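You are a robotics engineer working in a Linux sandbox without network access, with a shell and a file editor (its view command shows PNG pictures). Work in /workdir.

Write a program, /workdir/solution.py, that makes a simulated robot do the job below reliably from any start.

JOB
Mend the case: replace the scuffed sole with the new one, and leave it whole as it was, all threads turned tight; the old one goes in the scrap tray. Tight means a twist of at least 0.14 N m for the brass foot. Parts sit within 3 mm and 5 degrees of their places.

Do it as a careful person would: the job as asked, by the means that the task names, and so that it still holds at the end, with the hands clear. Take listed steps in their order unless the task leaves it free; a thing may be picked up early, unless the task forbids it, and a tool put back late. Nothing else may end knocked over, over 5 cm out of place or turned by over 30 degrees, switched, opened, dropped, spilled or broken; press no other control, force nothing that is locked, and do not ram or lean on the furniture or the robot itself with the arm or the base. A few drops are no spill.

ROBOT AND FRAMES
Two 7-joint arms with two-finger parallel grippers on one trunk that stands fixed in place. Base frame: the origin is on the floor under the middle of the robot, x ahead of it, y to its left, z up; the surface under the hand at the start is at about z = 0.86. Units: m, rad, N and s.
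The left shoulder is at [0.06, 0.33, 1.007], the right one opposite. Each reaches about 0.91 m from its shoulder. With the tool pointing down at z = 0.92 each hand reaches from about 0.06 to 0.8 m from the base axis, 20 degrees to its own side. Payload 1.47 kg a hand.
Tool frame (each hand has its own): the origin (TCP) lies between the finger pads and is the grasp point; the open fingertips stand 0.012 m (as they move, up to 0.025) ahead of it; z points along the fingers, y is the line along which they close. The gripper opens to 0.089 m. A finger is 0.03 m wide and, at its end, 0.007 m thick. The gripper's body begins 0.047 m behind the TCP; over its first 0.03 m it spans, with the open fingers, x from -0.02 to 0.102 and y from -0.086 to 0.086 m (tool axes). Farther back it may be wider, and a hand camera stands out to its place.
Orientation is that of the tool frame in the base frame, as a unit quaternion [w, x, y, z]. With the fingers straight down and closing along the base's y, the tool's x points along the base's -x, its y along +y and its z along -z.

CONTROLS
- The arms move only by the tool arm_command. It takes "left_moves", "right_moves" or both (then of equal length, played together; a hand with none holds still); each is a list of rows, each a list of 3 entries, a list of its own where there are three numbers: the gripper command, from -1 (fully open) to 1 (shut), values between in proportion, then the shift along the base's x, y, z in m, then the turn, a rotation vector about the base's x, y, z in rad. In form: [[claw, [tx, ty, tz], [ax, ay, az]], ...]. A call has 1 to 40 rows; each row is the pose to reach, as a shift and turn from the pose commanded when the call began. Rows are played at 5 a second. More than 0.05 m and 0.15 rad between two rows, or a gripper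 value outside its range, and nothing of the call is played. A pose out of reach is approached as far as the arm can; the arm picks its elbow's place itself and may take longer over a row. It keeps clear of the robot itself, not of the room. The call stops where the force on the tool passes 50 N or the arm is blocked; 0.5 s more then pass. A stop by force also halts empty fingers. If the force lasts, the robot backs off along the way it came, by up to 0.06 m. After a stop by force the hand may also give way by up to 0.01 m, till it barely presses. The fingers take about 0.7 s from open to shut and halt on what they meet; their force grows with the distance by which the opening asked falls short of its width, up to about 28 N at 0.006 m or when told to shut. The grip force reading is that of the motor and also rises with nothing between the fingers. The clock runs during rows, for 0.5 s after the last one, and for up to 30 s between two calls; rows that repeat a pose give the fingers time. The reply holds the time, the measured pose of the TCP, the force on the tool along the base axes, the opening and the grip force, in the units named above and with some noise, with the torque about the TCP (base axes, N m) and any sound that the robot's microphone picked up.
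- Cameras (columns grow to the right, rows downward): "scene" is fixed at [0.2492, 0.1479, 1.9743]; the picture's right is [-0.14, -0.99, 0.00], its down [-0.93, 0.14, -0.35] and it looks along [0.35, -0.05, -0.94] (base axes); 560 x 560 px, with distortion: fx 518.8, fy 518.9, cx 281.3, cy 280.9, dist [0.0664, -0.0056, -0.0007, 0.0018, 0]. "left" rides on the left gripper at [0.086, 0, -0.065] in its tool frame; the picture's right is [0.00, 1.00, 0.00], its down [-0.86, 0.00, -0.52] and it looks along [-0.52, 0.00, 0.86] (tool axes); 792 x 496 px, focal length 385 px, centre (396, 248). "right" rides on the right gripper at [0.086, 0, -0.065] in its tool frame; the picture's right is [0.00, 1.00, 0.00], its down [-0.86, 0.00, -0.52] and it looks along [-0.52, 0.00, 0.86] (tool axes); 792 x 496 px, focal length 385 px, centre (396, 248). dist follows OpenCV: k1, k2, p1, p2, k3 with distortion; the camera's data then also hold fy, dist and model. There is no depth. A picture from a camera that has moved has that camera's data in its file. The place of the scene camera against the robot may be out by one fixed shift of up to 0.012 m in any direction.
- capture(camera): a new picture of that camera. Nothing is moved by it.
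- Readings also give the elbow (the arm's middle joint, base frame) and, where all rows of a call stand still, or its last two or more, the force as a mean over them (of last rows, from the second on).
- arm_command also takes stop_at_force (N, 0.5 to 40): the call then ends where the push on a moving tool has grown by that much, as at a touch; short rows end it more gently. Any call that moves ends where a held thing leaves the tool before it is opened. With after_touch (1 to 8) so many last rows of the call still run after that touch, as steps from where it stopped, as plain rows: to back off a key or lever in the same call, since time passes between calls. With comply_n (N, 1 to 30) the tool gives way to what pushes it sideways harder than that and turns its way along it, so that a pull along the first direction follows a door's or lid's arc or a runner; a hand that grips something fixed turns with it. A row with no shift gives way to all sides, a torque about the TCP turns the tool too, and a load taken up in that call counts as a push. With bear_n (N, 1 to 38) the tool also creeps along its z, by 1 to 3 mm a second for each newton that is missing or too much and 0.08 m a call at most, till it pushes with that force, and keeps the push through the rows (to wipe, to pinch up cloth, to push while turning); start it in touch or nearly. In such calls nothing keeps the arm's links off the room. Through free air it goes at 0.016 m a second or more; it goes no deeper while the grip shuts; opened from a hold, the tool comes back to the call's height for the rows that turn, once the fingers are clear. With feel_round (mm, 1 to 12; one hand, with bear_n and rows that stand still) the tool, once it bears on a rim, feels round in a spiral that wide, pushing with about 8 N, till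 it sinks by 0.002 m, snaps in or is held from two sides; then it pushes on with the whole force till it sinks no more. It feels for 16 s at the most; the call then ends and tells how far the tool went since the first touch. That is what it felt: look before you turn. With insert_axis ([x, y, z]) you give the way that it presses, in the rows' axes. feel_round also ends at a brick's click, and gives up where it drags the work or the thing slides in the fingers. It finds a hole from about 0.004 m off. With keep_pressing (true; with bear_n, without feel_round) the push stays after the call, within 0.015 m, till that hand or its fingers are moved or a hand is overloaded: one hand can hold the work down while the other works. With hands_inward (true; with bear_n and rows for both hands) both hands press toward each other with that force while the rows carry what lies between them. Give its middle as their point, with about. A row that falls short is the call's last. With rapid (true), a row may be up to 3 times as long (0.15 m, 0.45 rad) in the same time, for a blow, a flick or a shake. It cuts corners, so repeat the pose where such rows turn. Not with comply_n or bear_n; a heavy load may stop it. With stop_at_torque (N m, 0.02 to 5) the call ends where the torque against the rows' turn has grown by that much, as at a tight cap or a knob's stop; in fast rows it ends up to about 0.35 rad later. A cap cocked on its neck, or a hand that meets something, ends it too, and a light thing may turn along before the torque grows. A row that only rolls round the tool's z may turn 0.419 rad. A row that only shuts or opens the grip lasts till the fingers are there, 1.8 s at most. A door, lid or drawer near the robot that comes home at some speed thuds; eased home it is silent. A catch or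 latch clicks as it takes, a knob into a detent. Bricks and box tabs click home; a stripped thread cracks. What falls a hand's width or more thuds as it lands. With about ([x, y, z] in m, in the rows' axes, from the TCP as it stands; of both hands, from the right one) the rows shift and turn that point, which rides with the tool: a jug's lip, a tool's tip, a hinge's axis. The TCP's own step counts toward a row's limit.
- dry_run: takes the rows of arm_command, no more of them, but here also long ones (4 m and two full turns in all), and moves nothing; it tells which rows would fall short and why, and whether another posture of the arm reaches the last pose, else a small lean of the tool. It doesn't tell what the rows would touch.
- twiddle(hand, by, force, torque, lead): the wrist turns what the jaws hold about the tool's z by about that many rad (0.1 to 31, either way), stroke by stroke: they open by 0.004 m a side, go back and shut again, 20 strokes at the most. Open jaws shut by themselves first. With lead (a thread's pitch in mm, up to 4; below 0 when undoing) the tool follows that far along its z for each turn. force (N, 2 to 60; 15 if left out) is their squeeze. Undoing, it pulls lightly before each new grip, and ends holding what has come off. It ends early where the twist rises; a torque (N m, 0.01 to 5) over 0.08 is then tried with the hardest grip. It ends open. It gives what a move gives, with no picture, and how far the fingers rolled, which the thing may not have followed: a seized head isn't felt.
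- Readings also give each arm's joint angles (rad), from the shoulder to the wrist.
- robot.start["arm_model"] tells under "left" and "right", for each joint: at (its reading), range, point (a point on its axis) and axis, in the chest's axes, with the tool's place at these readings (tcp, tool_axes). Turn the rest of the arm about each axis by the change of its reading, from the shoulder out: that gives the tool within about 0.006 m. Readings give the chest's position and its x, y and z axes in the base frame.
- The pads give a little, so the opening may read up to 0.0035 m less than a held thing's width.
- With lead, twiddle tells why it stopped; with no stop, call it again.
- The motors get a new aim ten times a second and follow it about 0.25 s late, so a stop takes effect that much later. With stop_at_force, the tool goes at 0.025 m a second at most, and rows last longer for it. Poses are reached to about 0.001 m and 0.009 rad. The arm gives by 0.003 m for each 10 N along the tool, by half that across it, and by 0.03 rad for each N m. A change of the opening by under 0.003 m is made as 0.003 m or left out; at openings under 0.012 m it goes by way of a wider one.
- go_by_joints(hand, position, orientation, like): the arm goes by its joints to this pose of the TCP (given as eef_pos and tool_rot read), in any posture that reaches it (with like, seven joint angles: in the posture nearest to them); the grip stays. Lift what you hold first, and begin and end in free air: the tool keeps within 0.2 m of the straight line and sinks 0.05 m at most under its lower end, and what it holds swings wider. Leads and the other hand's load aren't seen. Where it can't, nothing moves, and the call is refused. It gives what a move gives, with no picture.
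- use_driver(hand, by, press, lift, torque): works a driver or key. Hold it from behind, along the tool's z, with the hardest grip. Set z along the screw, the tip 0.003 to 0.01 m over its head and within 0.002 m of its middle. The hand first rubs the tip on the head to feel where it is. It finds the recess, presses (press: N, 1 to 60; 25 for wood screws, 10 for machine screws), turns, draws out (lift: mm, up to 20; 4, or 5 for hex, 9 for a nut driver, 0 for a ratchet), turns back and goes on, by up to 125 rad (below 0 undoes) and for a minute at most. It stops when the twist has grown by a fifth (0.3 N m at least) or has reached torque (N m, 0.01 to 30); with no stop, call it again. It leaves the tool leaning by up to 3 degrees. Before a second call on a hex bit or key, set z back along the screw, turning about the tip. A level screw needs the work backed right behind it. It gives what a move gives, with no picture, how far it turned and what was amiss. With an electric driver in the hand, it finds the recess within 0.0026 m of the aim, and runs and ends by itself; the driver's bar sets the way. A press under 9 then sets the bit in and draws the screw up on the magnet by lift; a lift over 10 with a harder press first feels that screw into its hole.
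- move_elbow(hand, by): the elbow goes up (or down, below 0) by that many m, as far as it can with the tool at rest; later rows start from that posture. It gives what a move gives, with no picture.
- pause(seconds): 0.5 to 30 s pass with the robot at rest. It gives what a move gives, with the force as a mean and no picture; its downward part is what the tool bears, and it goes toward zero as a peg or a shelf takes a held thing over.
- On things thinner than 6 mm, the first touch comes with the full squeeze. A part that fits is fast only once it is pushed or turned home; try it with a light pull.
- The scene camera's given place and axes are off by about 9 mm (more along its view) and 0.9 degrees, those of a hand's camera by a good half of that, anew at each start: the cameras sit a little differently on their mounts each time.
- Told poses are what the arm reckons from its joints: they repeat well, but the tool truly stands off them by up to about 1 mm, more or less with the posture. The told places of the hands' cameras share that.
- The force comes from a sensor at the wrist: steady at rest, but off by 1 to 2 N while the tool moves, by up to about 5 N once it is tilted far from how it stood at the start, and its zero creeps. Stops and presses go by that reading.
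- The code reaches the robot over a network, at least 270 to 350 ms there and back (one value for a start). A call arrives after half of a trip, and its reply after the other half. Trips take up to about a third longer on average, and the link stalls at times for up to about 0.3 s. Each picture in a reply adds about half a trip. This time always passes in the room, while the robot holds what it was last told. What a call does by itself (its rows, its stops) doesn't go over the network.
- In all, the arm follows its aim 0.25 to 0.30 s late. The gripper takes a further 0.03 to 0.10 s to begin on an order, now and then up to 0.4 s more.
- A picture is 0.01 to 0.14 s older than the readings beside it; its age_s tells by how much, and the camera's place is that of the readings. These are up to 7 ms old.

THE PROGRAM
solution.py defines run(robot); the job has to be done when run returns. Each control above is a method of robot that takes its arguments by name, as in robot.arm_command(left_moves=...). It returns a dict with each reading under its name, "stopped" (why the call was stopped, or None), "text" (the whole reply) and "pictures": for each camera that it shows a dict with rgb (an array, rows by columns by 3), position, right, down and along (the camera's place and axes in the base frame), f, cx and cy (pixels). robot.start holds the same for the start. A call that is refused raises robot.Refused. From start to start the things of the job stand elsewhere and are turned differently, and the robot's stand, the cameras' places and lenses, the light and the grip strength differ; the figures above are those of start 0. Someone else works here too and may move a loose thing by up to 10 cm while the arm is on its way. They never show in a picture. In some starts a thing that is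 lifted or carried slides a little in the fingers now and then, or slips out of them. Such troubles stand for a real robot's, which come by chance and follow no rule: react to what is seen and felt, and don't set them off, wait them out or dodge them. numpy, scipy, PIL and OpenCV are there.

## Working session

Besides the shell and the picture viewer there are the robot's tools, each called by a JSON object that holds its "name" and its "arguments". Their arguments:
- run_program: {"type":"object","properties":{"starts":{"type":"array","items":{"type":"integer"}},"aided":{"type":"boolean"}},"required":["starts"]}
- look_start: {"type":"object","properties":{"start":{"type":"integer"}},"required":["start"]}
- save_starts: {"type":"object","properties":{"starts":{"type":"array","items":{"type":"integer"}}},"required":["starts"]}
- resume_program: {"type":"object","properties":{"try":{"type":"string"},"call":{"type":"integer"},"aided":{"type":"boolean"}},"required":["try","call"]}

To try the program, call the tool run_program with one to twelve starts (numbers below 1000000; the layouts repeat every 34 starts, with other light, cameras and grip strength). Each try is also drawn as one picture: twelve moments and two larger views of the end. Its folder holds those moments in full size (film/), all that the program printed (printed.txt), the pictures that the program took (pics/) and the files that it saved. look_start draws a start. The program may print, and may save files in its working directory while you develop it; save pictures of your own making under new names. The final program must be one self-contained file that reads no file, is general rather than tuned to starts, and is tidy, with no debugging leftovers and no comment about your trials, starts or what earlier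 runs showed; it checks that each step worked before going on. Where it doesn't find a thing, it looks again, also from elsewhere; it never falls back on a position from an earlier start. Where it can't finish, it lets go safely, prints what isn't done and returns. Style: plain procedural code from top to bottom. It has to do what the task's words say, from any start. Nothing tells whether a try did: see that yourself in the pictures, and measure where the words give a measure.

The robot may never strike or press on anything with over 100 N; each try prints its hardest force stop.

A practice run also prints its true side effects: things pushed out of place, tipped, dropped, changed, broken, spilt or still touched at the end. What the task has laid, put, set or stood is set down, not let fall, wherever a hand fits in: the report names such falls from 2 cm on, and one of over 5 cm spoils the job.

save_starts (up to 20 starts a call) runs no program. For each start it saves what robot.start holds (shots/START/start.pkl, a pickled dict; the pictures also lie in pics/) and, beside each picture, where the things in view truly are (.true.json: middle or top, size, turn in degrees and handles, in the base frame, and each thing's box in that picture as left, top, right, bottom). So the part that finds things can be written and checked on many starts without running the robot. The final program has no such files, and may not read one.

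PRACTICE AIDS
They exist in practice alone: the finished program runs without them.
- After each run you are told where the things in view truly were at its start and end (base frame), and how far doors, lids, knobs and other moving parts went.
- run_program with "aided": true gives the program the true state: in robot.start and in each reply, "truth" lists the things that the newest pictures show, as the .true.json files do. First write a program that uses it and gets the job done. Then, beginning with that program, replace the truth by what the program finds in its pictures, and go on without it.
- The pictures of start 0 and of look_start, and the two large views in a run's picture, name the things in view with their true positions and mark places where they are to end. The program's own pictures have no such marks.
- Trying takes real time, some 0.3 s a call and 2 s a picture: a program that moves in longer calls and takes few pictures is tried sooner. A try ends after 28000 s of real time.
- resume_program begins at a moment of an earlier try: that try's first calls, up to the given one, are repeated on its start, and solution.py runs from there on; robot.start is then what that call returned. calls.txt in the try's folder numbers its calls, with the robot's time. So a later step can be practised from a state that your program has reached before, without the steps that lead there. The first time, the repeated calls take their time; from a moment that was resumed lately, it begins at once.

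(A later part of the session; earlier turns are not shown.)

```bash
cd /workdir && cat src/d_job.py | head -520
```

```text
# ---------------------------------------------------------------- knowing where things are

LOOKOUTS = [("left", (0.24, 0.30, 1.26), np.pi + 0.3), ("right", (0.24, -0.10, 1.26), np.pi),
            ("right", (0.48, -0.12, 1.20), np.pi), ("left", (0.50, 0.36, 1.21), np.pi + 0.3),
            ("right", (0.62, -0.20, 1.25), 0.2), ("left", (0.62, 0.15, 1.25), -0.3), ("left", (0.62, 0.45, 1.25), 0.2)]
NEAR_TABLE = plane_grid(np.array([0.36, 0.1, TABLE]), (0.08, 0.35), 0.01).reshape(-1, 3)
REST = {"left": np.array([0.30, 0.48, 1.17]), "right": np.array([0.30, -0.48, 1.17])}


def rest(hand):
    travel(hand, REST[hand], tool_axes(outward(hand, REST[hand])), OPEN)


def survey():
    """Find the case, the new sole and the tray, and map the bare table."""
    wanted = {"case": (RIM_EDGES, SOLE_TOP, is_rim), "new sole": (SOLE, BOARD_TOP, is_loose_sole),
              "tray": (TRAY, TABLE, is_tray)}
    found = {name: (None, 0) for name in wanted}
    views = []
    for hand, place, facing in LOOKOUTS:
        if len(views) >= 4:
            if all(score > 0.6 for _, score in found.values()):
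                break
            rest("left" if hand == "right" else "right")
        fly(hand, np.array(place), tool_axes(facing), OPEN)
        if len(views) < 2:
            state["gain"][hand] = WOOD / colour_at(look(hand), NEAR_TABLE)
        views.append(look(hand))
        for name, (shape, z, accept) in wanted.items():
            found[name] = max(found[name], locate(views[-1], shape, np.array([0.58, 0.12, z]), 0.55, accept), key=score_of)
    for name, (pose, _) in found.items():
        if pose is None:
            raise Stuck(f"the {name} was not found")
        state[name] = pose
    note("survey", [(n, np.round(p[0], 3), round(np.degrees(yaw_of(p))), round(s, 2)) for n, (p, s) in found.items()])
    state["case"] = level(state["case"], CASE_TOP)
    case = box(state["case"], (-0.115, 0.115), (-0.085, 0.085), (-0.1, 0.025))
    state["bare"] = bare_table([hiding(view, [case]) for view in views]) | footprint(state["case"], CASE_HALF + 0.028)
    state["bare"] &= 1 - footprint(state["new sole"], HALF + 0.01)
    rest("right")


def find(hand, name, shape, heights, accept, askew=False):
    """Look closely at a thing, where it was last seen or else from all round there; returns the picture."""
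    last = state[name]
    guess = at_height(last[0], heights[0]), last[1]
    above, start = at_height(last[0], TRAVEL + 0.06), outward(hand, last[0])
    lookouts = [(above + out * about_z(start + a)[:, 0], start + a)
                for out, a in ((0, 0), (0.12, 1.5), (0.12, -1.5), (0.12, 0), (0.1, 2.9))]
    for _ in range(12):
        if guess is not None:
            place = at_height(guess[0], max(guess[0][2] + 0.125, TRAVEL))
            facing = heading(guess[1][:, 2]) if tilt_of(guess) > 0.5 else facing_out(hand, place, yaw_of(guess) + np.pi / 2)
        elif lookouts:
            place, facing = lookouts.pop(0)
        else:
            break
        with suppress(Stuck):
            travel(hand, place, tool_axes(facing), OPEN)
        view = look(hand)
        found = None, 0
        for z in heights:
            if found[1] < 0.75:
                found = max(found, locate(view, shape, at_height(place, z), 0.13 if guess else 0.25, accept), key=score_of)
        if askew and found[1] < 0.85:
            leaning = best_fit(view, shape, askew_guesses(view, place, 0.35), ASKEW, accept)
            found = leaning if leaning[1] > max(found[1], 0.6) else found
        pose = found[0]
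        note("find", name, pose and (np.round(pose[0] * 1000, 1), round(np.degrees(yaw_of(pose)), 2), round(np.degrees(tilt_of(pose)))), round(found[1], 2))
        again = pose and guess and apart(pose[0], guess[0]) < 0.03 and abs(wrap(yaw_of(pose) - yaw_of(guess), np.pi)) < 0.3
        if again and found[1] > 0.5:
            state[name] = pose[0], pose[1] @ about_z(np.pi * (pose[1][:, 0] @ last[1][:, 0] < 0))
            return view
        guess = None if again else pose
    raise Stuck(f"the {name} was not found")


def find_plate(hand, name, heights):
    """Find the rim or a sole, level or askew, without taking the other sole or the case for it."""
    edges, shape, looks_right = (RIM_EDGES, RIM, is_rim) if name == "rim" else (SOLE_EDGES, SOLE, is_sole)
    twin = state.get({"old sole": "new sole", "new sole": "old sole"}.get(name))

    def accept(view, pose):
        in_case = distance_to(state["case"], CASE_HALF - 0.02, pose[0]) == 0 and pose[0][2] < CASE_TOP - 0.008
        return not in_case and (twin is None or apart(pose[0], twin[0]) > 0.03) and looks_right(view, pose)

    find(hand, name, edges if over_case(state[name][0]) else shape, heights, accept, askew=True)


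def case_cover():
    """The shape by which the case is known at this stage, its height, and the test for it."""
    return {"rim": (RIM_EDGES, SOLE_TOP, is_rim), "sole": (SOLE_EDGES, CASE_TOP, is_sole),
            "nothing": (PANEL, CASE_TOP, is_panel)}[state["cover"]]


def find_case():
    shape, z, accept = case_cover()
    view = find("left", "case", shape, [z], accept)
    state["case"] = level(fit(view, shape, level(state["case"], z))[0], CASE_TOP)
    note("case", np.round(state["case"][0] * 1000, 1), round(np.degrees(yaw_of(state["case"])), 2))
    return view


def stud(number, z):
    return at_height(state["case"][0] + state["case"][1] @ STUDS[number], z)


def over_case(place):
    return place[2] > CASE_TOP - 0.02


def knobs():
    """The tops of the soles' knobs."""
    soles = [state[name] for name in ("new sole", "old sole") if name in state]
    return [place + 0.026 * axes[:, 2] for place, axes in soles + [state["case"]]]


def is_knob(view, spot):
    sole = locate(view, SOLE, at_height(spot, BOARD_TOP), 0.024, is_sole)[0]
    return sole is not None and apart(sole[0], spot) < 0.019


def loose_feet(view):
    """Where this picture shows feet that are not accounted for, on the case or round it."""
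    post = ((-0.012, 0.012), (-0.012, 0.012), (-0.021, 0.001))
    known = knobs()[-1:] + [foot + UP * 0.018 for foot in state["feet"] + state["no foot"]]
    known += [stud(number, RIM_TOP + 0.018) for number in state["capped"]]
    view = hiding(view, [box((top, np.eye(3)), *post) for top in known])
    high = brass_spots(view, at_height(state["case"][0], RIM_TOP + 0.005), HALF + 0.008, yaw_of(state["case"]))
    view = hiding(view, [box(state["case"], (-0.114, 0.114), (-0.072, 0.072), (-0.1, 0.012))])
    low = brass_spots(view, at_height(view["tool"][0], TABLE + 0.01), (0.28, 0.28))
    low = [at_height(spot, TABLE) for spot in low if 0.12 < apart(spot, SHOULDER["left"]) < 0.8]
    return [at_height(spot, SOLE_TOP) for spot in high] + [spot for spot in low if not is_knob(view, spot)]


def find_foot():
    """Find the first of the loose feet from straight above, where it was last seen or else further round."""
    def two_views(spot):
        near_case = distance_to(state["case"], CASE_HALF, spot) < 0.1
        facing = heading(spot - centre) if near_case else outward("left", spot)
        return [(at_height(spot, TRAVEL), facing + angle) for angle in (0, 1.3)]

    last = state["feet"].pop(0)
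    centre, yaw = at_height(state["case"][0], TRAVEL + 0.05), yaw_of(state["case"])
    round_case = [(centre + 0.12 * about_z(yaw + a)[:, 0], yaw + a) for a in np.arange(4) * np.pi / 2]
    wider = [(np.array([x, y, centre[2]]), 0) for x in (0.36, 0.6) for y in (-0.1, 0.22, 0.54)]
    lookouts = two_views(last) + [at for ats in (round_case, wider) for at in sorted(ats, key=lambda at: apart(at[0], last))]
    noticed = []
    while lookouts:
        place, facing = lookouts.pop(0)
        travel("left", place, tool_axes(facing), 0.06)
        spots = sorted(loose_feet(look("left")), key=lambda spot: apart(spot, place))
        note("foot seen", *[np.round(spot * 1000, 1) for spot in spots])
        if spots and apart(spots[0], place) < 0.03:
            return spots[0]
        spots = [spot for spot in spots if all(apart(spot, other) > 0.02 for other in noticed)]
        noticed += spots
        lookouts = [at for spot in spots for at in two_views(spot)] + lookouts
    raise Stuck("a foot was not found")


def calibrate(hand, sole, lowest):
    """Learn how a hand's camera sits on its mount, from views all round the old sole; tells whether they agree."""
    views = []
    for above, angle, aside in ((0, 0, 0), (0.03, -0.75, -0.03), (0.03, -2.2, 0.03), (0.095, -2.2, 0),
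                                (0.03, 2.2, -0.03), (0.03, 0.75, 0.03)):
        axes = tool_axes(outward(hand, sole[0]) + angle)
        fly(hand, sole[0] + UP * (lowest + above) + aside * axes[:, 1], axes, OPEN)
        views.append(look(hand))
    correction = scuff_correction(views, sole)
    note("correction", correction)
    if correction is not None:
        state["correction"][hand] = correction
    return correction is not None


# ---------------------------------------------------------------- room on the table

def distance_to(pose, half, points):
    """How far points lie outside an upright box, seen from above."""
    local = abs((points - pose[0]) @ level(pose, 0)[1])[..., :2]
    return np.linalg.norm(np.maximum(local - half, 0), axis=-1)


def footprint(pose, half):
    return (distance_to(pose, half, MAP) == 0).astype(np.uint8)


def free_table():
    free = state["bare"].copy()
    taken = [(state["tray"], TRAY_HALF + 0.005)] + state["unfit"]
    taken += [(state[name], HALF + 0.01) for name in ("new sole", "old sole", "rim") if name in state]
    taken += [((foot, np.eye(3)), np.full(2, 0.015)) for foot in state["feet"]]
    for pose, half in taken:
        free &= 1 - footprint(pose, half)
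    return free


def free_spot(half, off_case, near, hands=("left",), reserved=()):
    """The middle of a free rectangle of the table in easy reach, as near to a point as may be."""
    free = free_table() & (distance_to(state["case"], CASE_HALF, MAP) > 0.035)
    for pose, size in reserved:
        free &= 1 - footprint(pose, size)
    cost = np.linalg.norm((MAP - near)[..., :2], axis=-1)
    for hand in hands:
        reach = np.linalg.norm((MAP - SHOULDER[hand])[..., :2], axis=-1)
        cost += 10 * np.maximum(reach - 0.56, 0) + 10 * np.maximum(0.24 - reach, 0)
    cost += 10 * np.maximum(off_case - distance_to(state["case"], CASE_HALF, MAP), 0)
    best = np.full(cost.shape, np.inf)
    for margin, price in ((0.008, 0.3), (0.018, 0.12), (0.03, 0)):
        columns, rows = 2 * np.ceil((np.array(half) + margin) / CELL).astype(int) + 1
        fits = cv2.erode(free, np.ones((rows, columns), np.uint8), borderValue=0) > 0
        best[fits] = cost[fits] + price
    if best.min() > 1.8:
        raise Stuck("there is no room left on the table")
    return MAP[np.unravel_index(best.argmin(), best.shape)]


def plate_spot(name):
    """Where to lay the rim or a sole, long side across; the old sole passes from hand to hand there."""
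    sole = free_spot(HALF[::-1], 0.12, np.array([0.3, -0.05, 0]), ("left", "right")), about_z(np.pi / 2)
    if name != "rim":
        return sole
    return free_spot(HALF[::-1], 0.12, state["case"][0], reserved=[(sole, HALF)]), about_z(np.pi / 2)


def foot_spot(half, off_case=0.155):
    """Where to put a foot; a parked one stays clear of the places for the plates."""
    parking = half < 0.03 and "old sole" not in state
    reserved = [(plate_spot(name), HALF + 0.03) for name in ("old sole", "rim")] if parking else []
    return free_spot((half, half), off_case, state["case"][0], reserved=reserved)


def working_place():
    """Where the case has to stand for all its feet to be in reach of the upright left hand."""
    place, axes = state["case"]
    blocked = MAP[free_table() == 0]
    blocked = blocked[distance_to(state["case"], CASE_HALF, blocked) < 0.25]
    margin = min(0.014, distance_to(state["case"], CASE_HALF, blocked).min(initial=1))
    best = np.inf, place
    for direction in np.radians(np.arange(90, 271, 7.5)):
        for way in np.arange(0, 0.2, 0.01):
            trial = place + about_z(direction)[:, 0] * way
            if distance_to((trial, axes), CASE_HALF, blocked).min(initial=1) < margin:
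                break
            reach = max(apart(trial + axes @ corner, SHOULDER["left"]) for corner in STUDS)
            cost = way + 0.08 * (way > 0) + 4 * max(reach - 0.615, 0)
            if cost < best[0]:
                best = cost, trial
    return best[1]


ORIGIN = np.zeros(3), np.eye(3)
BODY = np.r_[patch(ORIGIN, np.linspace(-0.02, 0.105, 9), np.linspace(-0.086, 0.086, 11), -0.047),
             box(ORIGIN, np.linspace(-0.042, 0.12, 9), np.linspace(-0.07, 0.07, 8), (-0.08, -0.11, -0.15, -0.2))]
FINGERS = np.r_[box(ORIGIN, (-0.015, 0, 0.015), (-0.029, -0.02, 0.02, 0.029), (0.022, 0.01)),
                box(ORIGIN, (-0.015, 0, 0.015), (-0.04, -0.02, 0.02, 0.04), (0, -0.02))]
FACINGS = np.arange(16) * np.pi / 8


def obstacles():
    """Upright boxes that stand in a hand's way: pose, half sizes and top."""
    def frame(pose, outer, inner, top):
        middle, width = (outer + inner) / 2, (outer - inner) / 2
        return [((pose[0] + pose[1][:, k] * middle[k] * side, pose[1]), np.where(np.arange(2) == k, width, outer), top)
                for k in (0, 1) for side in (-1, 1)]

    posts = [(top, 0.011) for top in knobs() + [foot + UP * 0.016 for foot in state["feet"]]]
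    posts += [(stud(n, RIM_TOP + 0.016), 0.011) if n in state["capped"] else (stud(n, STUD_TOP), 0.003) for n in range(4)]
    return ([(state["case"], CASE_HALF + 0.002, CASE_TOP - 0.005)] + frame(state["case"], HALF, WINDOW, RIM_TOP)
            + frame(state["tray"], TRAY_HALF, TRAY_HALF - 0.006, TABLE + 0.03)
            + [((top, np.eye(3)), half, top[2]) for top, half in posts])


def room(pose, points):
    """How near these points of a hand come to anything in the way; below 0 they are inside it."""
    points = pose[0] + points @ pose[1].T
    return min(np.c_[abs((points - at[0]) @ level(at, 0)[1])[:, :2] - half, points[:, 2] - top].max(1).min()
               for at, half, top in obstacles())


def awkwardness(hand, pose, fingers=False):
    """How badly a pose suits the arm, and how near it brings the hand to other things."""
    twist = abs(wrap(facing_and_lean(pose[1])[0] - outward(hand, pose[0])))
    reach = apart(pose[0], SHOULDER[hand])
    wrist = np.linalg.norm(pose[0] - WRIST_BACK * pose[1][:, 2] - SHOULDER[hand])
    return (100 * max(0.025 - room(pose, BODY), 0) + (300 * max(0.01 - room(pose, FINGERS), 0) if fingers else 0)
            + 0.3 * twist + 5 * max(twist - 2.4, 0) + 3 * reach + 20 * max(0.2 - reach, 0)
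            + 40 * max(0.33 - wrist, 0) + 60 * max(wrist - WRIST_REACH, 0))


def handiest(hand, poses, fingers=False):
    return min(poses, key=lambda pose: awkwardness(hand, pose, fingers))


# ---------------------------------------------------------------- picking up and putting down

def backed_off(pose, by):
    return pose[0] - by * pose[1][:, 2], pose[1]


def grasp(hand, pose, ease=0.002):
    """From just behind a pose, go along the fingers till their tips touch, ease off and shut."""
    ahead = pose[1][:, 2]
    move(hand, *backed_off(pose, min(tool(hand)[0][2] - pose[0][2], 0.035) / -ahead[2]), step=0.01)
    short = lower(hand, pose[0][2] - 0.003, beyond=0.012, way=ahead)
    if short > 0.017:
        shift(hand, -0.03 * ahead)
        return False
    shift(hand, UP * ease if short > -0.01 else short * ahead)
    set_gap(hand, SHUT)
    return holds(hand)


def let_go(hand):
    set_gap(hand, 0.036)
    shift(hand, -0.04 * tool(hand)[1][:, 2])


def lift(hand, height=0.035):
    """Lift what is held, stopping if it catches; tells whether it came along."""
    for _ in range(3):
        start = tool(hand)[0][2]
        reply = shift(hand, UP * height, step=0.003, stop_at_force=9)
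        height -= tool(hand)[0][2] - start
        if not holds(hand) or not reply["stopped"] or height < 0.002:
            break
    return holds(hand) and height < 0.005


def pick_plate(hand, name, shape, accept, grips, gap):
    """Pick up the rim or a sole by the handiest of its grips, after a last look from close by."""
    for _ in range(3):
        grip = handiest(hand, grips(state[name]))
        travel(hand, grip[0] + UP * 0.05, grip[1], gap)
        view = look(hand)
        slack = ASKEW if tilt_of(state[name]) > 0.1 else LOOSE
        pose, on_edge, _ = max((fit(view, shape, state[name], slack, (*wide, 16, 12, 8, 6, 4, 3, 2, 2))
                                for wide in ((), (30, 22), (50, 40, 30, 22))), key=score_of)
        note("close", name, np.round(pose[0] * 1000, 1), round(np.degrees(yaw_of(pose)), 2), round(np.degrees(tilt_of(pose))), round(on_edge, 2))
        if on_edge < 0.5 or not accept(view, pose):
            return False
        state[name] = pose
        closer = min(grips(pose), key=lambda other: np.linalg.norm(other[0] - grip[0]) + abs(other[1] - grip[1]).sum())
        if apart(closer[0], grip[0]) < 0.015:
            break
    if grasp(hand, closer) and reading(hand, "finger_gap") < GRIP_WIDTH + 0.004:
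        state["grip"] = compose(inverse(tool(hand)), pose)
        if lift(hand):
            place, axes = tool(hand)
            return tilt_of(pose) < 0.1 or carry_plate(hand, name, at_height(place, TRAVEL + 0.1), axes)
    if holds(hand):
        lower(hand, closer[0][2])
    let_go(hand)
    return False


def square_axes(pose, across):
    """The most upright hands that close along one of a plate's axes; over a steep plate, only that facing downhill."""
    y = pose[1][:, across]
    z = (y * y[2] - UP) / np.sqrt(1 - y[2] ** 2)
    choices = [np.c_[side * np.cross(y, z), side * y, z] for side in (-1, 1)]
    return [axes for axes in choices if axes[:, 0] @ pose[1][:, 2] > -0.3]


def tips_at(pose, point, axes):
    """The hand's pose with these axes whose fingertips reach down to a point of a plate."""
    cosine = min(-axes[:, 2] @ pose[1][:, 2], 1)
    height = 0.01 * cosine + 0.015 * np.sqrt(1 - cosine ** 2)
    return pose[0] + pose[1] @ (point + UP * height) - 0.014 * axes[:, 2], axes


def knob_grips(hand, pose, goal=None):
    """Grips on a sole's knob: square to the sole, or leaning outward for a far place."""
    far = pose if goal is None else goal
    leaning = within_reach(hand, far[0] + UP * 0.075, tool_axes(outward(hand, far[0])))
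    if np.linalg.norm(facing_and_lean(leaning)[1]) < 0.01 or tilt_of(pose) > 0.45:
        choices = square_axes(pose, int(abs(pose[1][2, 0]) > max(0.15, abs(pose[1][2, 1]))))
    else:
        choices = [about_z(yaw_of(pose) - yaw_of(far) + way) @ leaning for way in ([0] if goal is None else [0, np.pi])]
    return [tips_at(pose, UP * 0.0095, axes) for axes in choices]


def pick_sole(hand, name, goal=None):
    shape = SOLE_EDGES if over_case(state[name][0]) else SOLE
    return pick_plate(hand, name, shape, is_sole, lambda pose: knob_grips(hand, pose, goal), 0.042)


def rim_grips(pose):
    """Grips on a long bar, a little toward the camera's end, so that the corner holes stay in sight.

    A rim that stands steeply on a long bar is taken by a short one."""
    if abs(pose[1][2, 1]) > max(0.33, abs(pose[1][2, 0])):
        return [tips_at(pose, [0.0955 * side, 0, 0.003], axes) for axes in square_axes(pose, 0) for side in (-1, 1)]
    return [tips_at(pose, [0.018 * np.sign(axes[:, 0] @ pose[1][:, 0]), BAR * side, 0.003], axes)
            for axes in square_axes(pose, 1) for side in (-1, 1)]


def pick_rim():
    return pick_plate("left", "rim", RIM_EDGES, is_rim, rim_grips, 0.036)


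def in_hand(view, shape):
    """Measure anew how the held plate sits in the fingers; returns its pose, or None if it is unclear."""
    expected = compose(view["tool"], state["grip"])
    pose, score, _ = fit(view, shape, expected, IN_HAND, (8, 6, 4, 3, 2, 2))
    pivot = view["tool"][0] + 0.015 * view["tool"][1][:, 2]
    changes = [turn(view["tool"][1] @ [0, tilt, angle]) for angle in (0, 0.1, -0.1, 0.25, -0.25) for tilt in (0, 0.1, -0.1)]
    for change in changes if score < 0.85 else []:
        start = pivot + change @ (expected[0] - pivot), change @ expected[1]
        slid, on_edge, _ = fit(view, shape, start, IN_HAND, (30, 22, 16, 10, 6, 4, 3, 2, 2))
        if on_edge > score + 0.06:
            pose, score = slid, on_edge
    note("in hand", np.round(compose(inverse(expected), pose)[0] * 1000, 2), np.round(np.degrees(Rotation.from_matrix(expected[1].T @ pose[1]).as_rotvec()), 2), round(score, 2))
    if score < 0.55:
        return None
    state["grip"] = compose(inverse(view["tool"]), pose)
    return pose


def hand_for(hand, pose, ways=(0, np.pi)):
    """The hand's pose that brings the held plate to this one, in the handiest of these ways round."""
    return handiest(hand, [compose((pose[0], pose[1] @ about_z(way)), inverse(state["grip"])) for way in ways])


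def carry_plate(hand, name, place, axes):
    """Carry the held plate, and keep track of where it is if it slips."""
    held = travel(hand, place, axes)
    state[name] = compose(tool(hand), state["grip"])
    return held


def put_down(hand, name, shape, goal):
    """Carry the held plate to a level pose and let go of it there, if it touches at the right height."""
    place, axes = hand_for(hand, goal)
    if not carry_plate(hand, name, place + UP * 0.06, axes):
        return False
    in_hand(look(hand), shape)
    place, axes = hand_for(hand, goal)
    move(hand, place + UP * 0.045, axes)
    if not holds(hand):
        return False
    if abs(lower(hand, place[2], beyond=0.016)) > 0.012:
        shift(hand, UP * 0.04)
        return False
    state[name] = level(compose(tool(hand), state["grip"]), goal[0][2])
    placed = holds(hand)
    let_go(hand)
    return placed


def aslant_spot(hand, name):
    """Where a plate that sits aslant in the fingers can be laid flat with the arm at ease."""
    hands = {hand, "right"} if name == "old sole" else {hand}
    spots = []
    for near in plane_grid(np.array([0.45, 0.2, TABLE]), (0.15, 0.3), 0.15).reshape(-1, 3):
        for half, yaw in ((HALF, 0), (HALF[::-1], np.pi / 2)):
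            with suppress(Stuck):
                spots.append((free_spot(half, 0.12, near, hands), about_z(yaw)))
    return min(spots or [plate_spot(name)], key=lambda spot: awkwardness(hand, hand_for(hand, spot)))


def lay_aside(hand, name, shape):
    """Put the held plate on a free part of the table."""
    for _ in range(3):
        state.pop(name, None)
        spot = plate_spot(name) if state["grip"][1][2, 2] < -0.87 else aslant_spot(hand, name)
        if put_down(hand, name, shape, spot):
            return True
        if not holds(hand):
            return False
        state["unfit"].append((spot, HALF))
    raise Stuck(f"the {name} could not be put down")


def fit_over_studs(name, shape, pieces, seat, ways):
    """Thread the held plate over the four studs, down to its seat, and let go of it."""
    cover, z, _ = case_cover()
    place, axes = hand_for("left", level(state["case"], STUD_TOP + 0.06), ways)
    if not carry_plate("left", name, place - 0.015 * axes[:, 0], axes):
        return
    view = look("left")
    held = in_hand(view, shape)
    if held is None:
        return
    view = hiding(view, [box(held, *piece) for piece in pieces])
    pose, on_edge, in_sight = fit(view, cover, level(state["case"], z), (0.002, 0.002, 1e-5, 1e-4, 1e-4, 0.02), (6, 4, 3, 2, 2))
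    note("case under", np.round((pose[0] - state["case"][0]) * 1000, 2), round(np.degrees(yaw_of(pose) - yaw_of(state["case"])), 2), round(on_edge, 2), round(in_sight, 2))
    if on_edge < 0.45 or apart(pose[0], state["case"][0]) > 0.003:
        return
    for x, y in ((0, 0), (0.8, 0), (-0.8, 0), (0, 0.8), (0, -0.8), (1, 1), (-1, -1), (1, -1), (-1, 1)):
        goal = compose(level(state["case"], STUD_TOP + 0.003), (np.array([x, y, 0]) / 1000, np.eye(3)))
        place, axes = hand_for("left", goal, ways)
        move("left", place + UP * 0.004, axes, step=0.02)
        if not holds("left") or in_hand(look("left"), shape) is None:
            return
        place, axes = hand_for("left", goal, ways)
        move("left", place, axes)
        short = lower("left", place[2] - (STUD_TOP + 0.003 - seat), force=7, beyond=0.003)
        note("short", short)
        state[name] = compose(tool("left"), state["grip"])
        if short < 0.003:
            return let_go("left")
        shift("left", UP * (place[2] - tool("left")[0][2]), step=0.005)


# ---------------------------------------------------------------- loose feet

FOOT_GRIP = 0.0275
LYING = 0.0175  # an opening under this holds a foot end to end


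def foot_grip(place, facing, lean=0.0, ahead=0.0):
    """The pose whose fingertips stand round a foot; lean raises the camera's side, and the foot lies ahead to that side."""
    axes = tool_axes(facing, -lean * about_z(facing)[:, 1])
    height = FOOT_GRIP + 0.025 * (np.cos(lean) - 1) + 0.015 * abs(np.sin(lean))
    return at_height(place - axes @ [ahead, 0, 0.019], place[2] + height), axes


def failed_grips(place):
```

```bash
cd /workdir && sed -n 520,969p src/d_job.py
```

```text
def failed_grips(place):
    return [facing for spot, facing in state["missed"] if apart(spot, place) < 0.008]


def missed(place):
    """Let go after a grip that failed; a place where that goes on happening holds no foot."""
    let_go("left")
    state["feet"].insert(0, place)
    state["missed"].append((place, yaw_of(tool("left"))))
    if len(failed_grips(place)) >= 4:
        state["no foot"].append(place)


def set_foot_down(pose):
    """Lower the held foot from over a pose till it touches, and let go; tells whether it came down there."""
    if holds("left") and abs(lower("left", pose[0][2], beyond=0.016)) > 0.012 and holds("left"):
        shift("left", UP * 0.04)
        state["unfit"].append(((pose[0], np.eye(3)), np.full(2, 0.03)))
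        return False
    placed = holds("left")
    place, axes = tool("left")
    state["feet"].insert(0, at_height(place + 0.019 * axes[:, 2], TABLE))
    let_go("left")
    return placed


def move_foot(half):
    """Put the held foot on a free part of the table, with this much room round it."""
    for _ in range(3):
        spot = foot_spot(half)
        axes = tool("left")[1]
        lean = np.arcsin(axes[2, 0])
        place, axes = handiest("left", [foot_grip(spot, a, lean) for a in FACINGS])
        travel("left", place + UP * 0.04, axes)
        placed = set_foot_down((place, axes))
        if not holds("left"):
            return placed
    raise Stuck("a foot could not be put down")


def fetch_foot(place):
    """Bring a foot out of a cramped place to an open one."""
    facings = [a for a in FACINGS if all(abs(wrap(a - b, np.pi)) > 0.2 for b in failed_grips(place))]
    grips = [foot_grip(place, a, lean, ahead) for a in facings for lean in (0, -0.2, -0.38) for ahead in (0, -0.007)]
    grips = [(at, within_reach("left", at, axes) if axes[2, 0] > -0.1 else axes) for at, axes in grips]
    grip = handiest("left", grips, fingers=True)
    note("fetch", np.round(np.degrees(facing_and_lean(grip[1])[0])), np.round(grip[1][2, 0], 2), round(room(grip, BODY), 3), round(room(grip, FINGERS), 3))
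    travel("left", *backed_off(grip, max(0.04, SOLE_TOP - grip[0][2])), 0.04)
    out = UP if over_case(place) else -grip[1][:, 2]
    if not grasp("left", grip, ease=0.001):
        missed(place)
    elif shift("left", 0.04 * out, step=0.004, stop_at_force=4.5)["stopped"] and holds("left"):
        move("left", grip[0], grip[1], step=0.005, stop_at_force=4.5)
        missed(place)
    else:
        move_foot(0.05)
    if distance_to(state["case"], CASE_HALF, place) < 0.06:
        find_case()


def square_up():
    """Grip the foot from side after side, till it is centred and held across its round side.

    Tells whether it stands on end; one that lies or leans has different widths."""
    width, angle = reading("left", "finger_gap"), np.pi / 2
    for count in range(14):
        set_gap("left", 0.038)
        roll("left", angle - np.pi * (wrist_roll("left") + angle > 1.6))
        set_gap("left", SHUT)
        before, width = width, reading("left", "finger_gap")
        note("widths", before, width)
        across = LYING < width < GRIP_WIDTH + 0.0008
        square = across and angle > 1 and (abs(width - before) < 0.001 or before < LYING)
        if square and count:
            return before > LYING
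        if not holds("left") or across and count > 5:
            break
        angle = np.pi / 2 if square or angle < 1 or width < LYING else np.pi / 6
    return False


def tip_foot():
    """Give the held foot a quarter turn, end over end, at an open place of the table."""
    spot = foot_spot(0.05, 0.2)
    facing = min(FACINGS, key=lambda a: sum(awkwardness("left", foot_grip(spot, a, lean)) for lean in (-0.35, 0.96)))
    place, axes = foot_grip(spot, facing + np.pi * (np.cos(yaw_of(tool("left")) - facing) < 0))
    shift("left", UP * 0.03)
    if apart(place, tool("left")[0]) > 0.03:
        travel("left", place + UP * 0.03, axes)
    else:
        move("left", place + UP * 0.03, axes)
    if not set_foot_down((place, axes)):
        return
    grip = foot_grip(state["feet"].pop(0), facing, -0.35, -0.003)
    fly("left", *backed_off(grip, 0.04), 0.045)
    if grasp("left", grip, ease=0.001):
        shift("left", UP * 0.02)
        grip = foot_grip(spot, facing, 0.96)
        move("left", grip[0] + UP * 0.02, grip[1])
    set_foot_down(grip)


def pick_foot():
    """Pick up the first of the loose feet, upright and centred in the fingers, however it lies."""
    for _ in range(12):
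        place = find_foot()
        nearest = min(range(4), key=lambda number: apart(place, stud(number, 0)))
        if over_case(place) and apart(place, stud(nearest, 0)) < 0.007 and not failed_grips(place):
            if unscrew(nearest, fell_back=True):
                move_foot(0.02)
            else:
                find_case()
                missed(place)
            continue
        grips = [foot_grip(place, a) for a in FACINGS]
        if over_case(place) or apart(place, SHOULDER["left"]) > 0.62 or min(room(grip, np.r_[BODY, FINGERS]) for grip in grips) < 0.005:
            fetch_foot(place)
            continue
        grip = handiest("left", grips)
        travel("left", *backed_off(grip, 0.045), 0.044)
        view = look("left")
        spot = min(loose_feet(view), key=lambda other: apart(other, place), default=place)
        (found, _), on_edge, _ = fit(view, FOOT, (spot, np.eye(3)), (0.003, 0.003, 1e-5, 1e-4, 1e-4, 1e-4))
        note("foot", np.round(found * 1000, 1), np.round((found - spot) * 1000, 1), round(on_edge, 2))
        upside_down = bore_shows(view, found)
        standing = apart(spot, place) < 0.015 and grasp("left", (found + UP * FOOT_GRIP, grip[1])) and square_up()
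        if not holds("left"):
            missed(spot)
        elif tool("left")[0][2] > TABLE + FOOT_GRIP + 0.0015:
            move_foot(0.05)
        elif upside_down or not standing:
            tip_foot()
        elif lift("left", 0.02):
            return
        else:
            set_foot_down(grip)
    raise Stuck("a foot could not be picked up")


def park_foot():
    """Stand the held foot on the table, last in the row of loose feet; find it again if it slips."""
    for _ in range(6):
        if move_foot(0.02):
            state["feet"].append(state["feet"].pop(0))
            return
        pick_foot()
    raise Stuck("a foot could not be put down")


# ---------------------------------------------------------------- the threads

FOOT_GAP = 0.033
ROLL_LIMIT = 2.75
THREAD = 19.0  # the turn from the start of the thread to tight


def stroke(way, back=ROLL_LIMIT):
    """Wind back with open fingers, grip the foot, and turn it till the wrist's end or a rise of the twist.

    Returns how far it was turned, and whether the twist stopped it."""
    if abs(way * back + wrist_roll("left")) > 0.3:
        set_gap("left", FOOT_GAP)
        roll("left", -way * back - wrist_roll("left"))
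    set_gap("left", SHUT)
    start = yaw_of(tool("left"))
    angle = way * ROLL_LIMIT - wrist_roll("left")
    reply = roll("left", angle, PITCH * angle / (2 * np.pi), stop_at_torque=0.12)
    return (way * (yaw_of(tool("left")) - start) + 0.2) % (2 * np.pi) - 0.2, reply["stopped"]


def turns_tight():
    """Twist the foot on with a measured torque, well over what counts as tight; tells whether it held against that."""
    set_gap("left", FOOT_GAP)
    reply = call("twiddle", hand="left", by=6, force=30, torque=0.2, lead=1000 * PITCH)
    return "rose to the torque" in str(reply["stopped"])


def stud_by_rim(view, number):
    """Where the rim's edges put this stud, or None if that is not where it was last seen."""
    pose, on_edge, _ = fit(view, RIM_EDGES, level(state["case"], SOLE_TOP), KNOWN, (8, 6, 4, 3, 2))
    place = pose[0] + pose[1] @ STUDS[number] + UP * (CASE_TOP - SOLE_TOP)
    note("over stud", np.round((place - stud(number, CASE_TOP)) * 1000, 2), round(on_edge, 2), 1)
    return place if on_edge > 0.45 and apart(place, stud(number, 0)) < 0.004 else None


def unscrew(number, fell_back=False):
    """Turn a foot off its stud and lift it clear; tells whether it is off, in the hand or not."""
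    place = stud(number, RIM_TOP + FOOT_GRIP)
    axes = tool_axes(outward("left", place))
    travel("left", place + UP * 0.03, axes, FOOT_GAP)
    if stud_by_rim(look("left"), number) is None:
        return False
    move("left", place + UP * 0.019, axes)
    if lower("left", place[2], beyond=0.001) > 0.005:
        shift("left", UP * 0.03)
        return False
    unloaded = reading("left", "ft_force")[2]
    set_gap("left", SHUT)
    turned, stopped = THREAD * fell_back, True
    for _ in range(12):
        if not holds("left"):
            return True
        if stopped and turned < 12:
            roll("left", min(1.0, ROLL_LIMIT - wrist_roll("left")))
        elif stopped:
            # A foot that has dropped onto the start of its thread only turns out after it has been turned in.
            turned = THREAD - stroke(-1, back=0)[0]
        angle, stopped = stroke(1)
        turned += angle
        note("turned", turned)
        if turned > THREAD + 1 and not stopped:
            for pulls in range(1, 4):
                shift("left", UP * 0.001)
                if unloaded - reading("left", "ft_force")[2] > 3:
                    break
            else:
                if lift("left", 0.025) or not holds("left"):
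                    return True
                break
            shift("left", -UP * 0.001 * pulls)
    let_go("left")
    return False


def start_foot(number):
    """Set the held foot on a stud, down to where its thread begins."""
    hover = stud(number, STUD_TOP + FOOT_GRIP + 0.021)
    sightings = []
    for angle in (-np.pi / 2, np.pi / 2):
        axes = tool_axes(outward("left", hover) + angle)
        if sightings:
            move("left", hover, axes)
        if not (holds("left") if sightings else travel("left", hover, axes)):
            return False
        view = look("left")
        view = hiding(view, [box(view["tool"], (-0.012, 0.012), (-0.012, 0.012), (0.009, 0.028))])
        place = stud_by_rim(view, number)
        if place is None:
            return False
        sightings.append(stud_near(view, place))
    centre = np.mean(sightings, axis=0)
    thread = STUD_TOP - 0.0056 + FOOT_GRIP
    for radius, angle in [(0, 0)] + [(0.001, a * np.pi / 2) for a in (0, 2, 1, 3)] + [(0.002, a * np.pi / 3) for a in range(6)]:
        move("left", at_height(centre, thread + 0.008) + radius * about_z(angle)[:, 0], axes, step=0.01)
        short = lower("left", thread, force=6, beyond=0.003)
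        note("short", short, np.round((tool("left")[0] - centre)[:2] * 1000, 2))
        if short < 0.0022 or not holds("left"):
            return holds("left")
        shift("left", UP * 0.004)
    return False


def tighten():
    """Run the foot under the hand down its thread and turn it tight; tells whether that worked."""
    turned = 0.0
    for _ in range(8):
        angle, stopped = stroke(-1)
        turned += angle
        note("turned", turned)
        if not holds("left") or stopped and turned > 12:
            break
    tight = holds("left") and turned > 12 and any(turns_tight() for _ in range(3))
    let_go("left")
    return tight


# ---------------------------------------------------------------- the steps of the job

def slide_case(back=False):
    """Draw the case over the table by its knob, to where it can be worked on or back from there."""
    for _ in range(5):
        find_case()
        way = -state["slid"] if back else working_place() - state["case"][0]
        if np.linalg.norm(way) < 0.02:
            return
        place, axes = handiest("left", knob_grips("left", state["case"]))
        travel("left", place + UP * 0.04, axes, 0.045)
        if grasp("left", (place, axes)):
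            shift("left", way, step=0.006, stop_at_force=15)
            moved = at_height(tool("left")[0] - place, 0)
            state["case"] = state["case"][0] + moved, state["case"][1]
            state["slid"] = state["slid"] + moved
        let_go("left")
    raise Stuck("the case did not slide")


def get_ready():
    """Find the parts, bring the case within reach, and learn how the left camera sits."""
    survey()
    for _ in range(3):
        slide_case()
        if calibrate("left", state["case"], 0.06):
            return
    raise Stuck("the hand camera's views of the case do not agree")


def take_foot_off(number):
    for attempt in range(5):
        slide_case()
        if unscrew(number, fell_back=attempt > 2):
            state["capped"].discard(number)
            return park_foot()
    raise Stuck("a foot did not come off")


def take_rim_off():
    find_case()
    state["rim"] = level(state["case"], SOLE_TOP)
    for _ in range(6):
        if pick_rim() and lay_aside("left", "rim", RIM):
            state["cover"] = "sole"
            return
        find_plate("left", "rim", [SOLE_TOP, STUD_TOP, TABLE])
    raise Stuck("the rim did not come off")


def take_old_sole_off():
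    find_case()
    state["old sole"] = state["case"]
    for _ in range(6):
        if pick_sole("left", "old sole") and lay_aside("left", "old sole", SOLE):
            state["cover"] = "nothing"
            return
        find_plate("left", "old sole", [CASE_TOP, STUD_TOP, TABLE])
    raise Stuck("the old sole did not come off")


def scrap_old_sole():
    rest("left")
    find_plate("right", "old sole", [TABLE])
    calibrate("right", level(state["old sole"], TABLE), 0.095)
    placed = False
    for _ in range(9):
        find("right", "tray", TRAY, [TABLE], is_tray)
        find_plate("right", "old sole", [TABLE])
        corners = patch(state["old sole"], (-0.099, 0.099), (-0.057, 0.057), 0)
        if placed and distance_to(state["tray"], TRAY_HALF - 0.003, corners).max() == 0:
            return rest("right")
        goal = level(state["tray"], TRAY_FLOOR) if lies_flat("old sole") else None
        placed = pick_sole("right", "old sole", goal) and goal and put_down("right", "old sole", SOLE, goal)
        if holds("right"):
            lay_aside("right", "old sole", SOLE)
    raise Stuck("the old sole is not in the tray")


def lies_flat(name):
    """Whether a plate was last seen lying flat at the table's level."""
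    return not over_case(state[name][0]) and tilt_of(state[name]) < 0.1


def seated(name, seat):
    """Whether a plate was last seen lying flat at its seat, square on the case."""
    corners = patch(state[name], (-0.1, 0.1), (-0.06, 0.06), 0)
    note("seated", np.round((corners[:, 2] - seat) * 1000, 1), np.round(distance_to(state["case"], np.array([0.1, 0.06]), corners) * 1000, 1))
    return abs(corners[:, 2] - seat).max() < 0.006 and distance_to(state["case"], np.array([0.1, 0.06]), corners).max() < 0.006


def put_new_sole_on():
    for _ in range(10):
        find_plate("left", "new sole", [BOARD_TOP, CASE_TOP, STUD_TOP])
        if seated("new sole", CASE_TOP):
            state["case"], state["cover"] = level(state.pop("new sole"), CASE_TOP, state["case"]), "sole"
            return
        flat = lies_flat("new sole")
        if flat:
            find_case()
        if pick_sole("left", "new sole") and flat and state["grip"][1][2, 2] < -0.97 and abs(state["grip"][1][0, 0]) < 0.3:
            fit_over_studs("new sole", SOLE, [((-0.105, 0.105), (-0.062, 0.062), (0, 0.005))], CASE_TOP, (0, np.pi))
        if holds("left"):
            lay_aside("left", "new sole", SOLE)
    raise Stuck("the new sole did not go on")


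def put_rim_on():
    bars = [((-0.105, 0.105), (0.036 * side, 0.062 * side), (0, 0.007)) for side in (-1, 1)]
    bars += [((0.086 * side, 0.105 * side), (-0.062, 0.062), (0, 0.007)) for side in (-1, 1)]
    for attempt in range(10):
        find_plate("left", "rim", [TABLE, SOLE_TOP, STUD_TOP])
        if seated("rim", SOLE_TOP):
            state["case"], state["cover"] = level(state.pop("rim"), CASE_TOP, state["case"]), "rim"
            return
        flat = lies_flat("rim")
        if flat:
            slide_case()
        if pick_rim() and flat:
            fit_over_studs("rim", RIM, bars, SOLE_TOP, (0,) if attempt < 3 else (0, np.pi))
        if holds("left"):
            lay_aside("left", "rim", RIM)
    raise Stuck("the rim did not go on")


def screw_foot_on(number):
    for _ in range(6):
        slide_case()
        pick_foot()
        if not start_foot(number):
            shift("left", UP * 0.02)
            move_foot(0.02)
        elif tighten():
            state["capped"].add(number)
            return
        else:
            take_foot_off(number)
    raise Stuck("a foot did not go on")


def give_up():
    """Set down whatever is held, and clear the hands."""
    for hand in SHOULDER:
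        with suppress(Stuck, state["robot"].Refused):
            if holds(hand):
                lower(hand, TABLE + FOOT_GRIP)
                let_go(hand)
            rest(hand)


def run(robot):
    state.clear()
    state.update({"robot": robot, "reading": robot.start, "cover": "rim", "capped": {0, 1, 2, 3}, "slid": np.zeros(3),
                  "feet": [], "missed": [], "no foot": [], "unfit": []})
    state["aim"] = {hand: tool(hand) for hand in SHOULDER}
    state["gap"] = {hand: OPEN for hand in SHOULDER}
    state["gain"] = {hand: np.ones(3) for hand in SHOULDER}
    state["correction"] = {hand: np.zeros(6) for hand in SHOULDER}
    to_do = ["take the feet off", "take the rim off", "take the old sole off", "put the old sole in the tray",
             "put the new sole on", "put the rim on", "screw the feet tight", "put the case back in its place"]
    try:
        get_ready()
        for number in range(4):
            take_foot_off(number)
        to_do.pop(0)
        take_rim_off()
        to_do.pop(0)
        take_old_sole_off()
        to_do.pop(0)
        scrap_old_sole()
        to_do.pop(0)
        put_new_sole_on()
        to_do.pop(0)
        put_rim_on()
        to_do.pop(0)
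        for number in range(4):
            screw_foot_on(number)
        to_do.pop(0)
        slide_case(back=True)
        rest("left")
        print("Done: the new sole is on, the feet are tight, and the old sole is in the tray.")
    except (Stuck, robot.Refused) as trouble:
        print(f"Stopped: {trouble}. Not done: {', '.join(to_do)}.")
        give_up()
```

```bash
cd /workdir && cat src/dbg.py res.py src/x2.py src/x7.py; grep -n "^#1[56][0-9] \|foot seen" runs/027_start3060/log.txt | sed -n 1,5p | cut -c1-220; awk '/^#158 /,/^#172 /' runs/027_start3060/log.txt | cut -c1-260 | head -50
```

```text
# ---- practice only
import pickle as _pk, time as _tm
_log = open("log.txt", "w", buffering=1)
_n = [0]
def note(*a):
    print("    ", *a, file=_log)
_call = call
def call(name, **k):
    t = _tm.time()
    r = _call(name, **k)
    _n[0] += 1
    if "truth" in r: state["truth"] = r["truth"]
    if name != "capture" and "left_eef_pos" in r:
        h = k.get("hand") or ("left" if "left_moves" in k else "right" if "right_moves" in k else "left")
        p, R = tool(h); f, l = facing_and_lean(R)
        rows = k.get(h + "_moves")
        txt = "|".join(x for x in r["text"].split("\n") if x and not x.startswith(("left_", "right_", "chest", "clock", "stopped", "truth", "left joints", "right joints")))
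        print("#%d t=%.1f %s %s %s%s -> p=%s f=%.2f l=%.2f F=%s T=%s gap=%.4f gf=%.0f j=%s %s %s" % (_n[0], r["clock"], h[0], name if not rows else "%dr" % len(rows),
              "" if not rows else "[%.2f %s %s]" % (rows[-1][0], np.round(np.array(rows[-1][1]) * 1000, 1), ' '.join('%.1f' % x for x in np.degrees(rows[-1][2]))),
              {a[-6:]: b for a, b in k.items() if "moves" not in a and a not in ("hand", "rapid", "position", "orientation", "like")} or "", np.round(p * 1000, 1), np.degrees(f), np.degrees(np.linalg.norm(l)),
              r[h + "_ft_force"], r[h + "_torque"], r[h + "_finger_gap"], r[h + "_grasp_force"], ",".join("%.1f" % x for x in r[h + "_joint angles"]), r["stopped"] or "", txt[:300]), file=_log)
    return r
_look = look
def look(hand):
    import sys
    v = _look(hand)
    who = "<".join(sys._getframe(i).f_code.co_name for i in (1, 2, 3))
    _pk.dump({"hand": hand, "tool": v["tool"], "gap": float(reading(hand, "finger_gap")), "fix": state["correction"][hand], "case": state.get("case"), "grip": state.get("grip"), "who": who,
              "truth": state.get("truth"), "state": {a: b for a, b in state.items() if a not in ("robot", "reading", "truth", "bare")}}, open("v%03d.pk" % _n[0], "wb"))
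    if "bare" in state and "bare saved" not in globals(): globals()["bare saved"] = _pk.dump(state["bare"], open("bare.pk", "wb"))
    print("#%d look %s %s" % (_n[0], hand, who), file=_log)
    return v

def _wrap(name):
    f = globals()[name]
    def g(*a, **k):
        print(">>", name, file=_log)
        r = f(*a, **k)
        if state.get("truth") is not None:
            print("<<", name, r if isinstance(r, (bool, np.bool_)) else "", "; ".join("%s %s %s/%s" % (x["name"].split()[-1] if "sole" not in x["name"] else x["name"][:3], " ".join("%d" % round(1000 * v) for v in x["centre"]), int(x["yaw"]), x.get("tilt")) for x in state["truth"] if "centre" in x and not x["name"].startswith("repair")), file=_log)
        return r
    globals()[name] = g
for _f in "slide_case unscrew park_foot pick_rim pick_sole put_down fit_over_studs pick_foot start_foot tighten calibrate fetch_foot tip_foot".split():
    if _f in globals(): _wrap(_f)


_run0 = run
def run(robot):
    import traceback
    try:
        _run0(robot)
    except Exception as e:
        traceback.print_exc(file=_log); print("CRASH", repr(e)[:100], traceback.extract_tb(e.__traceback__)[-1][1:3])
# python res.py run_dir look_number "code" : writes src/x5.py, which resumes with the state saved at that look
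import sys,pickle,base64,zlib
d,n,code=sys.argv[1:4]
p=pickle.load(open('runs/%s/v%03d.pk'%(d,int(n)),'rb')); s=p['state']; s['bare']=pickle.load(open('runs/%s/bare.pk'%d,'rb'))
blob=base64.b64encode(zlib.compress(pickle.dumps(s))).decode()
open('src/x5.py','w').write('''

def _run0(robot):
    import base64, zlib
    state.update(_pk.loads(zlib.decompress(base64.b64decode("%s"))))
    state.update(robot=robot, reading=robot.start)
    state["aim"] = {hand: tool(hand) for hand in SHOULDER}
    try:
        %s
        print("Done")
    except Stuck as e:
        print("Stuck", e); give_up()
'''%(blob,code))


def _true_feet():
    return [(np.round(np.array(x["centre"]) * 1000).astype(int).tolist(), x.get("tilt")) for x in state["truth"] if x["name"] == "brass foot"]


_run = run
_take = take_foot_off
def take_foot_off(number):
    _take(number)
    if number < 1:
        return
    rng = np.random.default_rng(int(state["case"][0][0] * 1e6))
    pick_foot()
    for trial in range(7):
        home = at_height(foot_spot(0.02), TRAVEL)
        goal = stud(rng.integers(4), TRAVEL)
        s = rng.uniform(0.25, 1.0)
        travel("left", home, tool_axes(outward("left", home) + rng.uniform(-1.5, 1.5)))
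        if holds("left"):
            way = s * (goal - home); count = int(np.linalg.norm(way) / 0.035) + 1
            rows = [[1.0 if k < count - 1 else 0.2, [float(v) for v in way * k / count], [0, 0, 0]] for k in range(1, count + 1)]
            call("arm_command", left_moves=rows); state["gap"]["left"] = 0.036; state["aim"]["left"] = tool("left")
        set_foot_down(tool("left"))
        t0 = state["reading"]["clock"]
        note("DROP", trial, np.round(state["feet"][0] * 1000), round(s, 2))
        pick_foot()
        note("GOT", trial, round(state["reading"]["clock"] - t0), _true_feet())
        print("got", trial, round(state["reading"]["clock"] - t0), end="; ")
        if state["reading"]["clock"] > 1100:
            break
    park_foot()
    raise Stuck("test over")


def _foot(tag, r=None):
    t = state["truth"]; p = tool("left")[0]
    f = min((x for x in t if x["name"] == "brass foot"), key=lambda x: apart(x["centre"], p))
    c = next(x for x in t if "case" in x["name"])
    print(tag, "hand z %.1f f %.0f gap %.1f gf %.0f Tz %.2f Fz %.1f" % (p[2] * 1000, np.degrees(yaw_of(tool("left"))), 1000 * reading("left", "finger_gap"), reading("left", "grasp_force"), reading("left", "torque")[2], reading("left", "ft_force")[2]),
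          "| foot", round(f["centre"][2] * 1000), f["yaw"], f.get("tilt"), "case", c["yaw"], (str(r["stopped"])[:50] if r and r["stopped"] else ""), (r["text"].split("strokes:")[1][:3].strip() if r and "strokes:" in r["text"] else ""))
151:     foot seen [300.1 375.3 860. ]
180:     foot seen [340.6 320.4 860. ]
183:     foot seen [340.5 321.6 860. ]
201:#150 t=302.7 l 8r [1.00 [ 0.  0. 20.] 0.0 0.0 0.0]{'_force': 9} -> p=[339.1 321.5 905.9] f=0.00 l=0.36 F=[0.0, 0.2, -0.3] T=[-0.02, -0.03, -0.02] gap=0.0221 gf=28 j=1.0,-0.9,-0.9,2.7,-0.7,1.2,0.6  
204:#151 t=304.6 l 5r [1.00 [  0.    0.2 144.1] -0.2 -0.0 -0.1] -> p=[ 338.8  321.3 1050.5] f=0.00 l=0.36 F=[0.1, 0.2, -0.4] T=[-0.02, -0.01, -0.02] gap=0.0221 gf=28 j=1.0,-1.0,-0.6,2.4,-0.5,1.6,0.6  
#158 t=318.6 l 2r [-0.35 [-43.   39.4   0.3] 0.0 -0.0 16.0] -> p=[ 491.   211.9 1050.1] f=102.91 l=0.32 F=[0.2, 0.1, 0.2] T=[-0.01, 0.0, -0.02] gap=0.0601 gf=0 j=0.7,-0.1,-0.4,1.9,-0.1,1.3,2.1  
#159 look left look<find_foot<pick_foot
     foot seen [491.  211.9 860. ]
>> fetch_foot
     fetch 68.0 -0.37 0.026 0.019
#160 t=321.4 l 5r [0.10 [15.5 37.8 -0. ] -22.0 1.9 -35.0] -> p=[ 506.6  249.5 1049.9] f=67.41 l=21.90 F=[-0.1, -0.2, 0.1] T=[0.06, -0.04, -0.02] gap=0.0400 gf=0 j=0.6,0.0,-0.6,1.8,0.4,1.5,1.1  
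#161 t=322.9 l 3r [0.10 [  0.    0.  -90.2] 0.0 0.0 0.0] -> p=[506.6 250.2 959.3] f=67.57 l=21.90 F=[-0.2, 0.2, 0.6] T=[0.03, -0.07, 0.0] gap=0.0400 gf=0 j=0.6,0.1,-0.6,2.0,0.4,1.3,1.0  
#162 t=324.8 l 5r [0.10 [ -5.1 -12.5 -33.4] 0.0 0.0 -0.0] -> p=[501.7 237.3 925.8] f=67.41 l=21.74 F=[-0.1, 0.1, 0.5] T=[0.03, -0.04, -0.02] gap=0.0400 gf=0 j=0.6,0.1,-0.5,2.1,0.4,1.2,1.0  
#163 t=327.4 l 17r [0.10 [ -7.5 -18.1 -49. ] 0.0 0.0 0.0]{'_force': 4.0} -> p=[497.1 225.9 895.8] f=67.57 l=21.84 F=[-0.2, 0.4, 1.2] T=[0.04, -0.03, -0.02] gap=0.0400 gf=0 j=0.7,0.1,-0.6,2.1,0.5,1.1,1.0 stopped in row 8 (left hand): the force on the tool chang
#164 t=328.7 l 2r [0.10 [0. 0. 1.] 0.0 0.0 0.0] -> p=[497.1 225.9 896.9] f=67.57 l=21.75 F=[-0.2, -0.1, 0.4] T=[0.06, -0.07, -0.01] gap=0.0400 gf=0 j=0.7,0.1,-0.6,2.1,0.5,1.1,1.0  
#165 t=330.4 l 2r [1.00 [0. 0. 0.] 0.0 0.0 0.0] -> p=[497.  225.3 896.7] f=67.67 l=21.67 F=[0.1, 0.1, 0.7] T=[0.02, -0.04, -0.01] gap=0.0000 gf=23 j=0.7,0.1,-0.6,2.1,0.5,1.1,1.0  
#166 t=332.0 l 2r [0.19 [0. 0. 0.] 0.0 0.0 0.0] -> p=[496.9 225.3 896.7] f=67.67 l=21.67 F=[-0.1, 0.0, 0.2] T=[0.04, -0.05, -0.02] gap=0.0359 gf=0 j=0.7,0.1,-0.6,2.1,0.5,1.1,1.0  
#167 t=333.8 l 4r [0.19 [ 5.6 13.7 37.2] 0.0 0.0 0.0] -> p=[502.4 239.5 933.8] f=67.67 l=21.58 F=[-0.2, 0.0, 0.3] T=[0.03, -0.05, -0.02] gap=0.0359 gf=0 j=0.7,0.1,-0.7,2.1,0.4,1.2,1.0  
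#168 t=335.3 l 3r [-1.00 [-2.000e-01  1.000e-01  1.161e+02] 0.1 -0.1 0.1] -> p=[ 502.3  239.7 1049.9] f=67.67 l=21.61 F=[-0.1, 0.2, 0.8] T=[0.03, -0.06, -0.01] gap=0.0889 gf=0 j=0.7,-0.0,-0.6,1.8,0.3,1.5,1.1  
#169 t=337.6 l 7r [-1.00 [  25.5 -187.3   40. ] 10.7 -20.9 -80.6] -> p=[ 527.7   51.8 1090.1] f=-13.89 l=0.36 F=[-0.1, 0.3, 0.2] T=[-0.04, -0.05, -0.02] gap=0.0889 gf=0 j=0.8,0.3,-0.3,1.4,0.1,1.5,0.2  
#170 look left look<find<find_case
     find case (array([527.8,  51.8, 964.5]), np.float64(76.03), 0) 0.95
     case [527.9  51.7 960. ] 76.0
<< fetch_foot  case 525 54 920 -104/0; new 565 451 882 -112/0; rim 529 52 968 -104/0; foot 491 211 868 44/0; foot 463 -16 980 -104/0; foot 595 121 980 -104/0; foot 300 445 868 -17/0; scu 529 52 974 -104/0; tray 605 -282 875 -102/0
#171 t=340.9 l 8r [-0.35 [-36.8 159.8 -40. ] -0.0 -0.1 116.9] -> p=[ 490.7  212.  1049.7] f=102.91 l=0.11 F=[-0.2, 0.2, 0.2] T=[-0.02, -0.05, -0.02] gap=0.0595 gf=0 j=0.8,-0.1,-0.5,1.9,-0.1,1.3,2.1  
#172 look left look<find_foot<pick_foot
```

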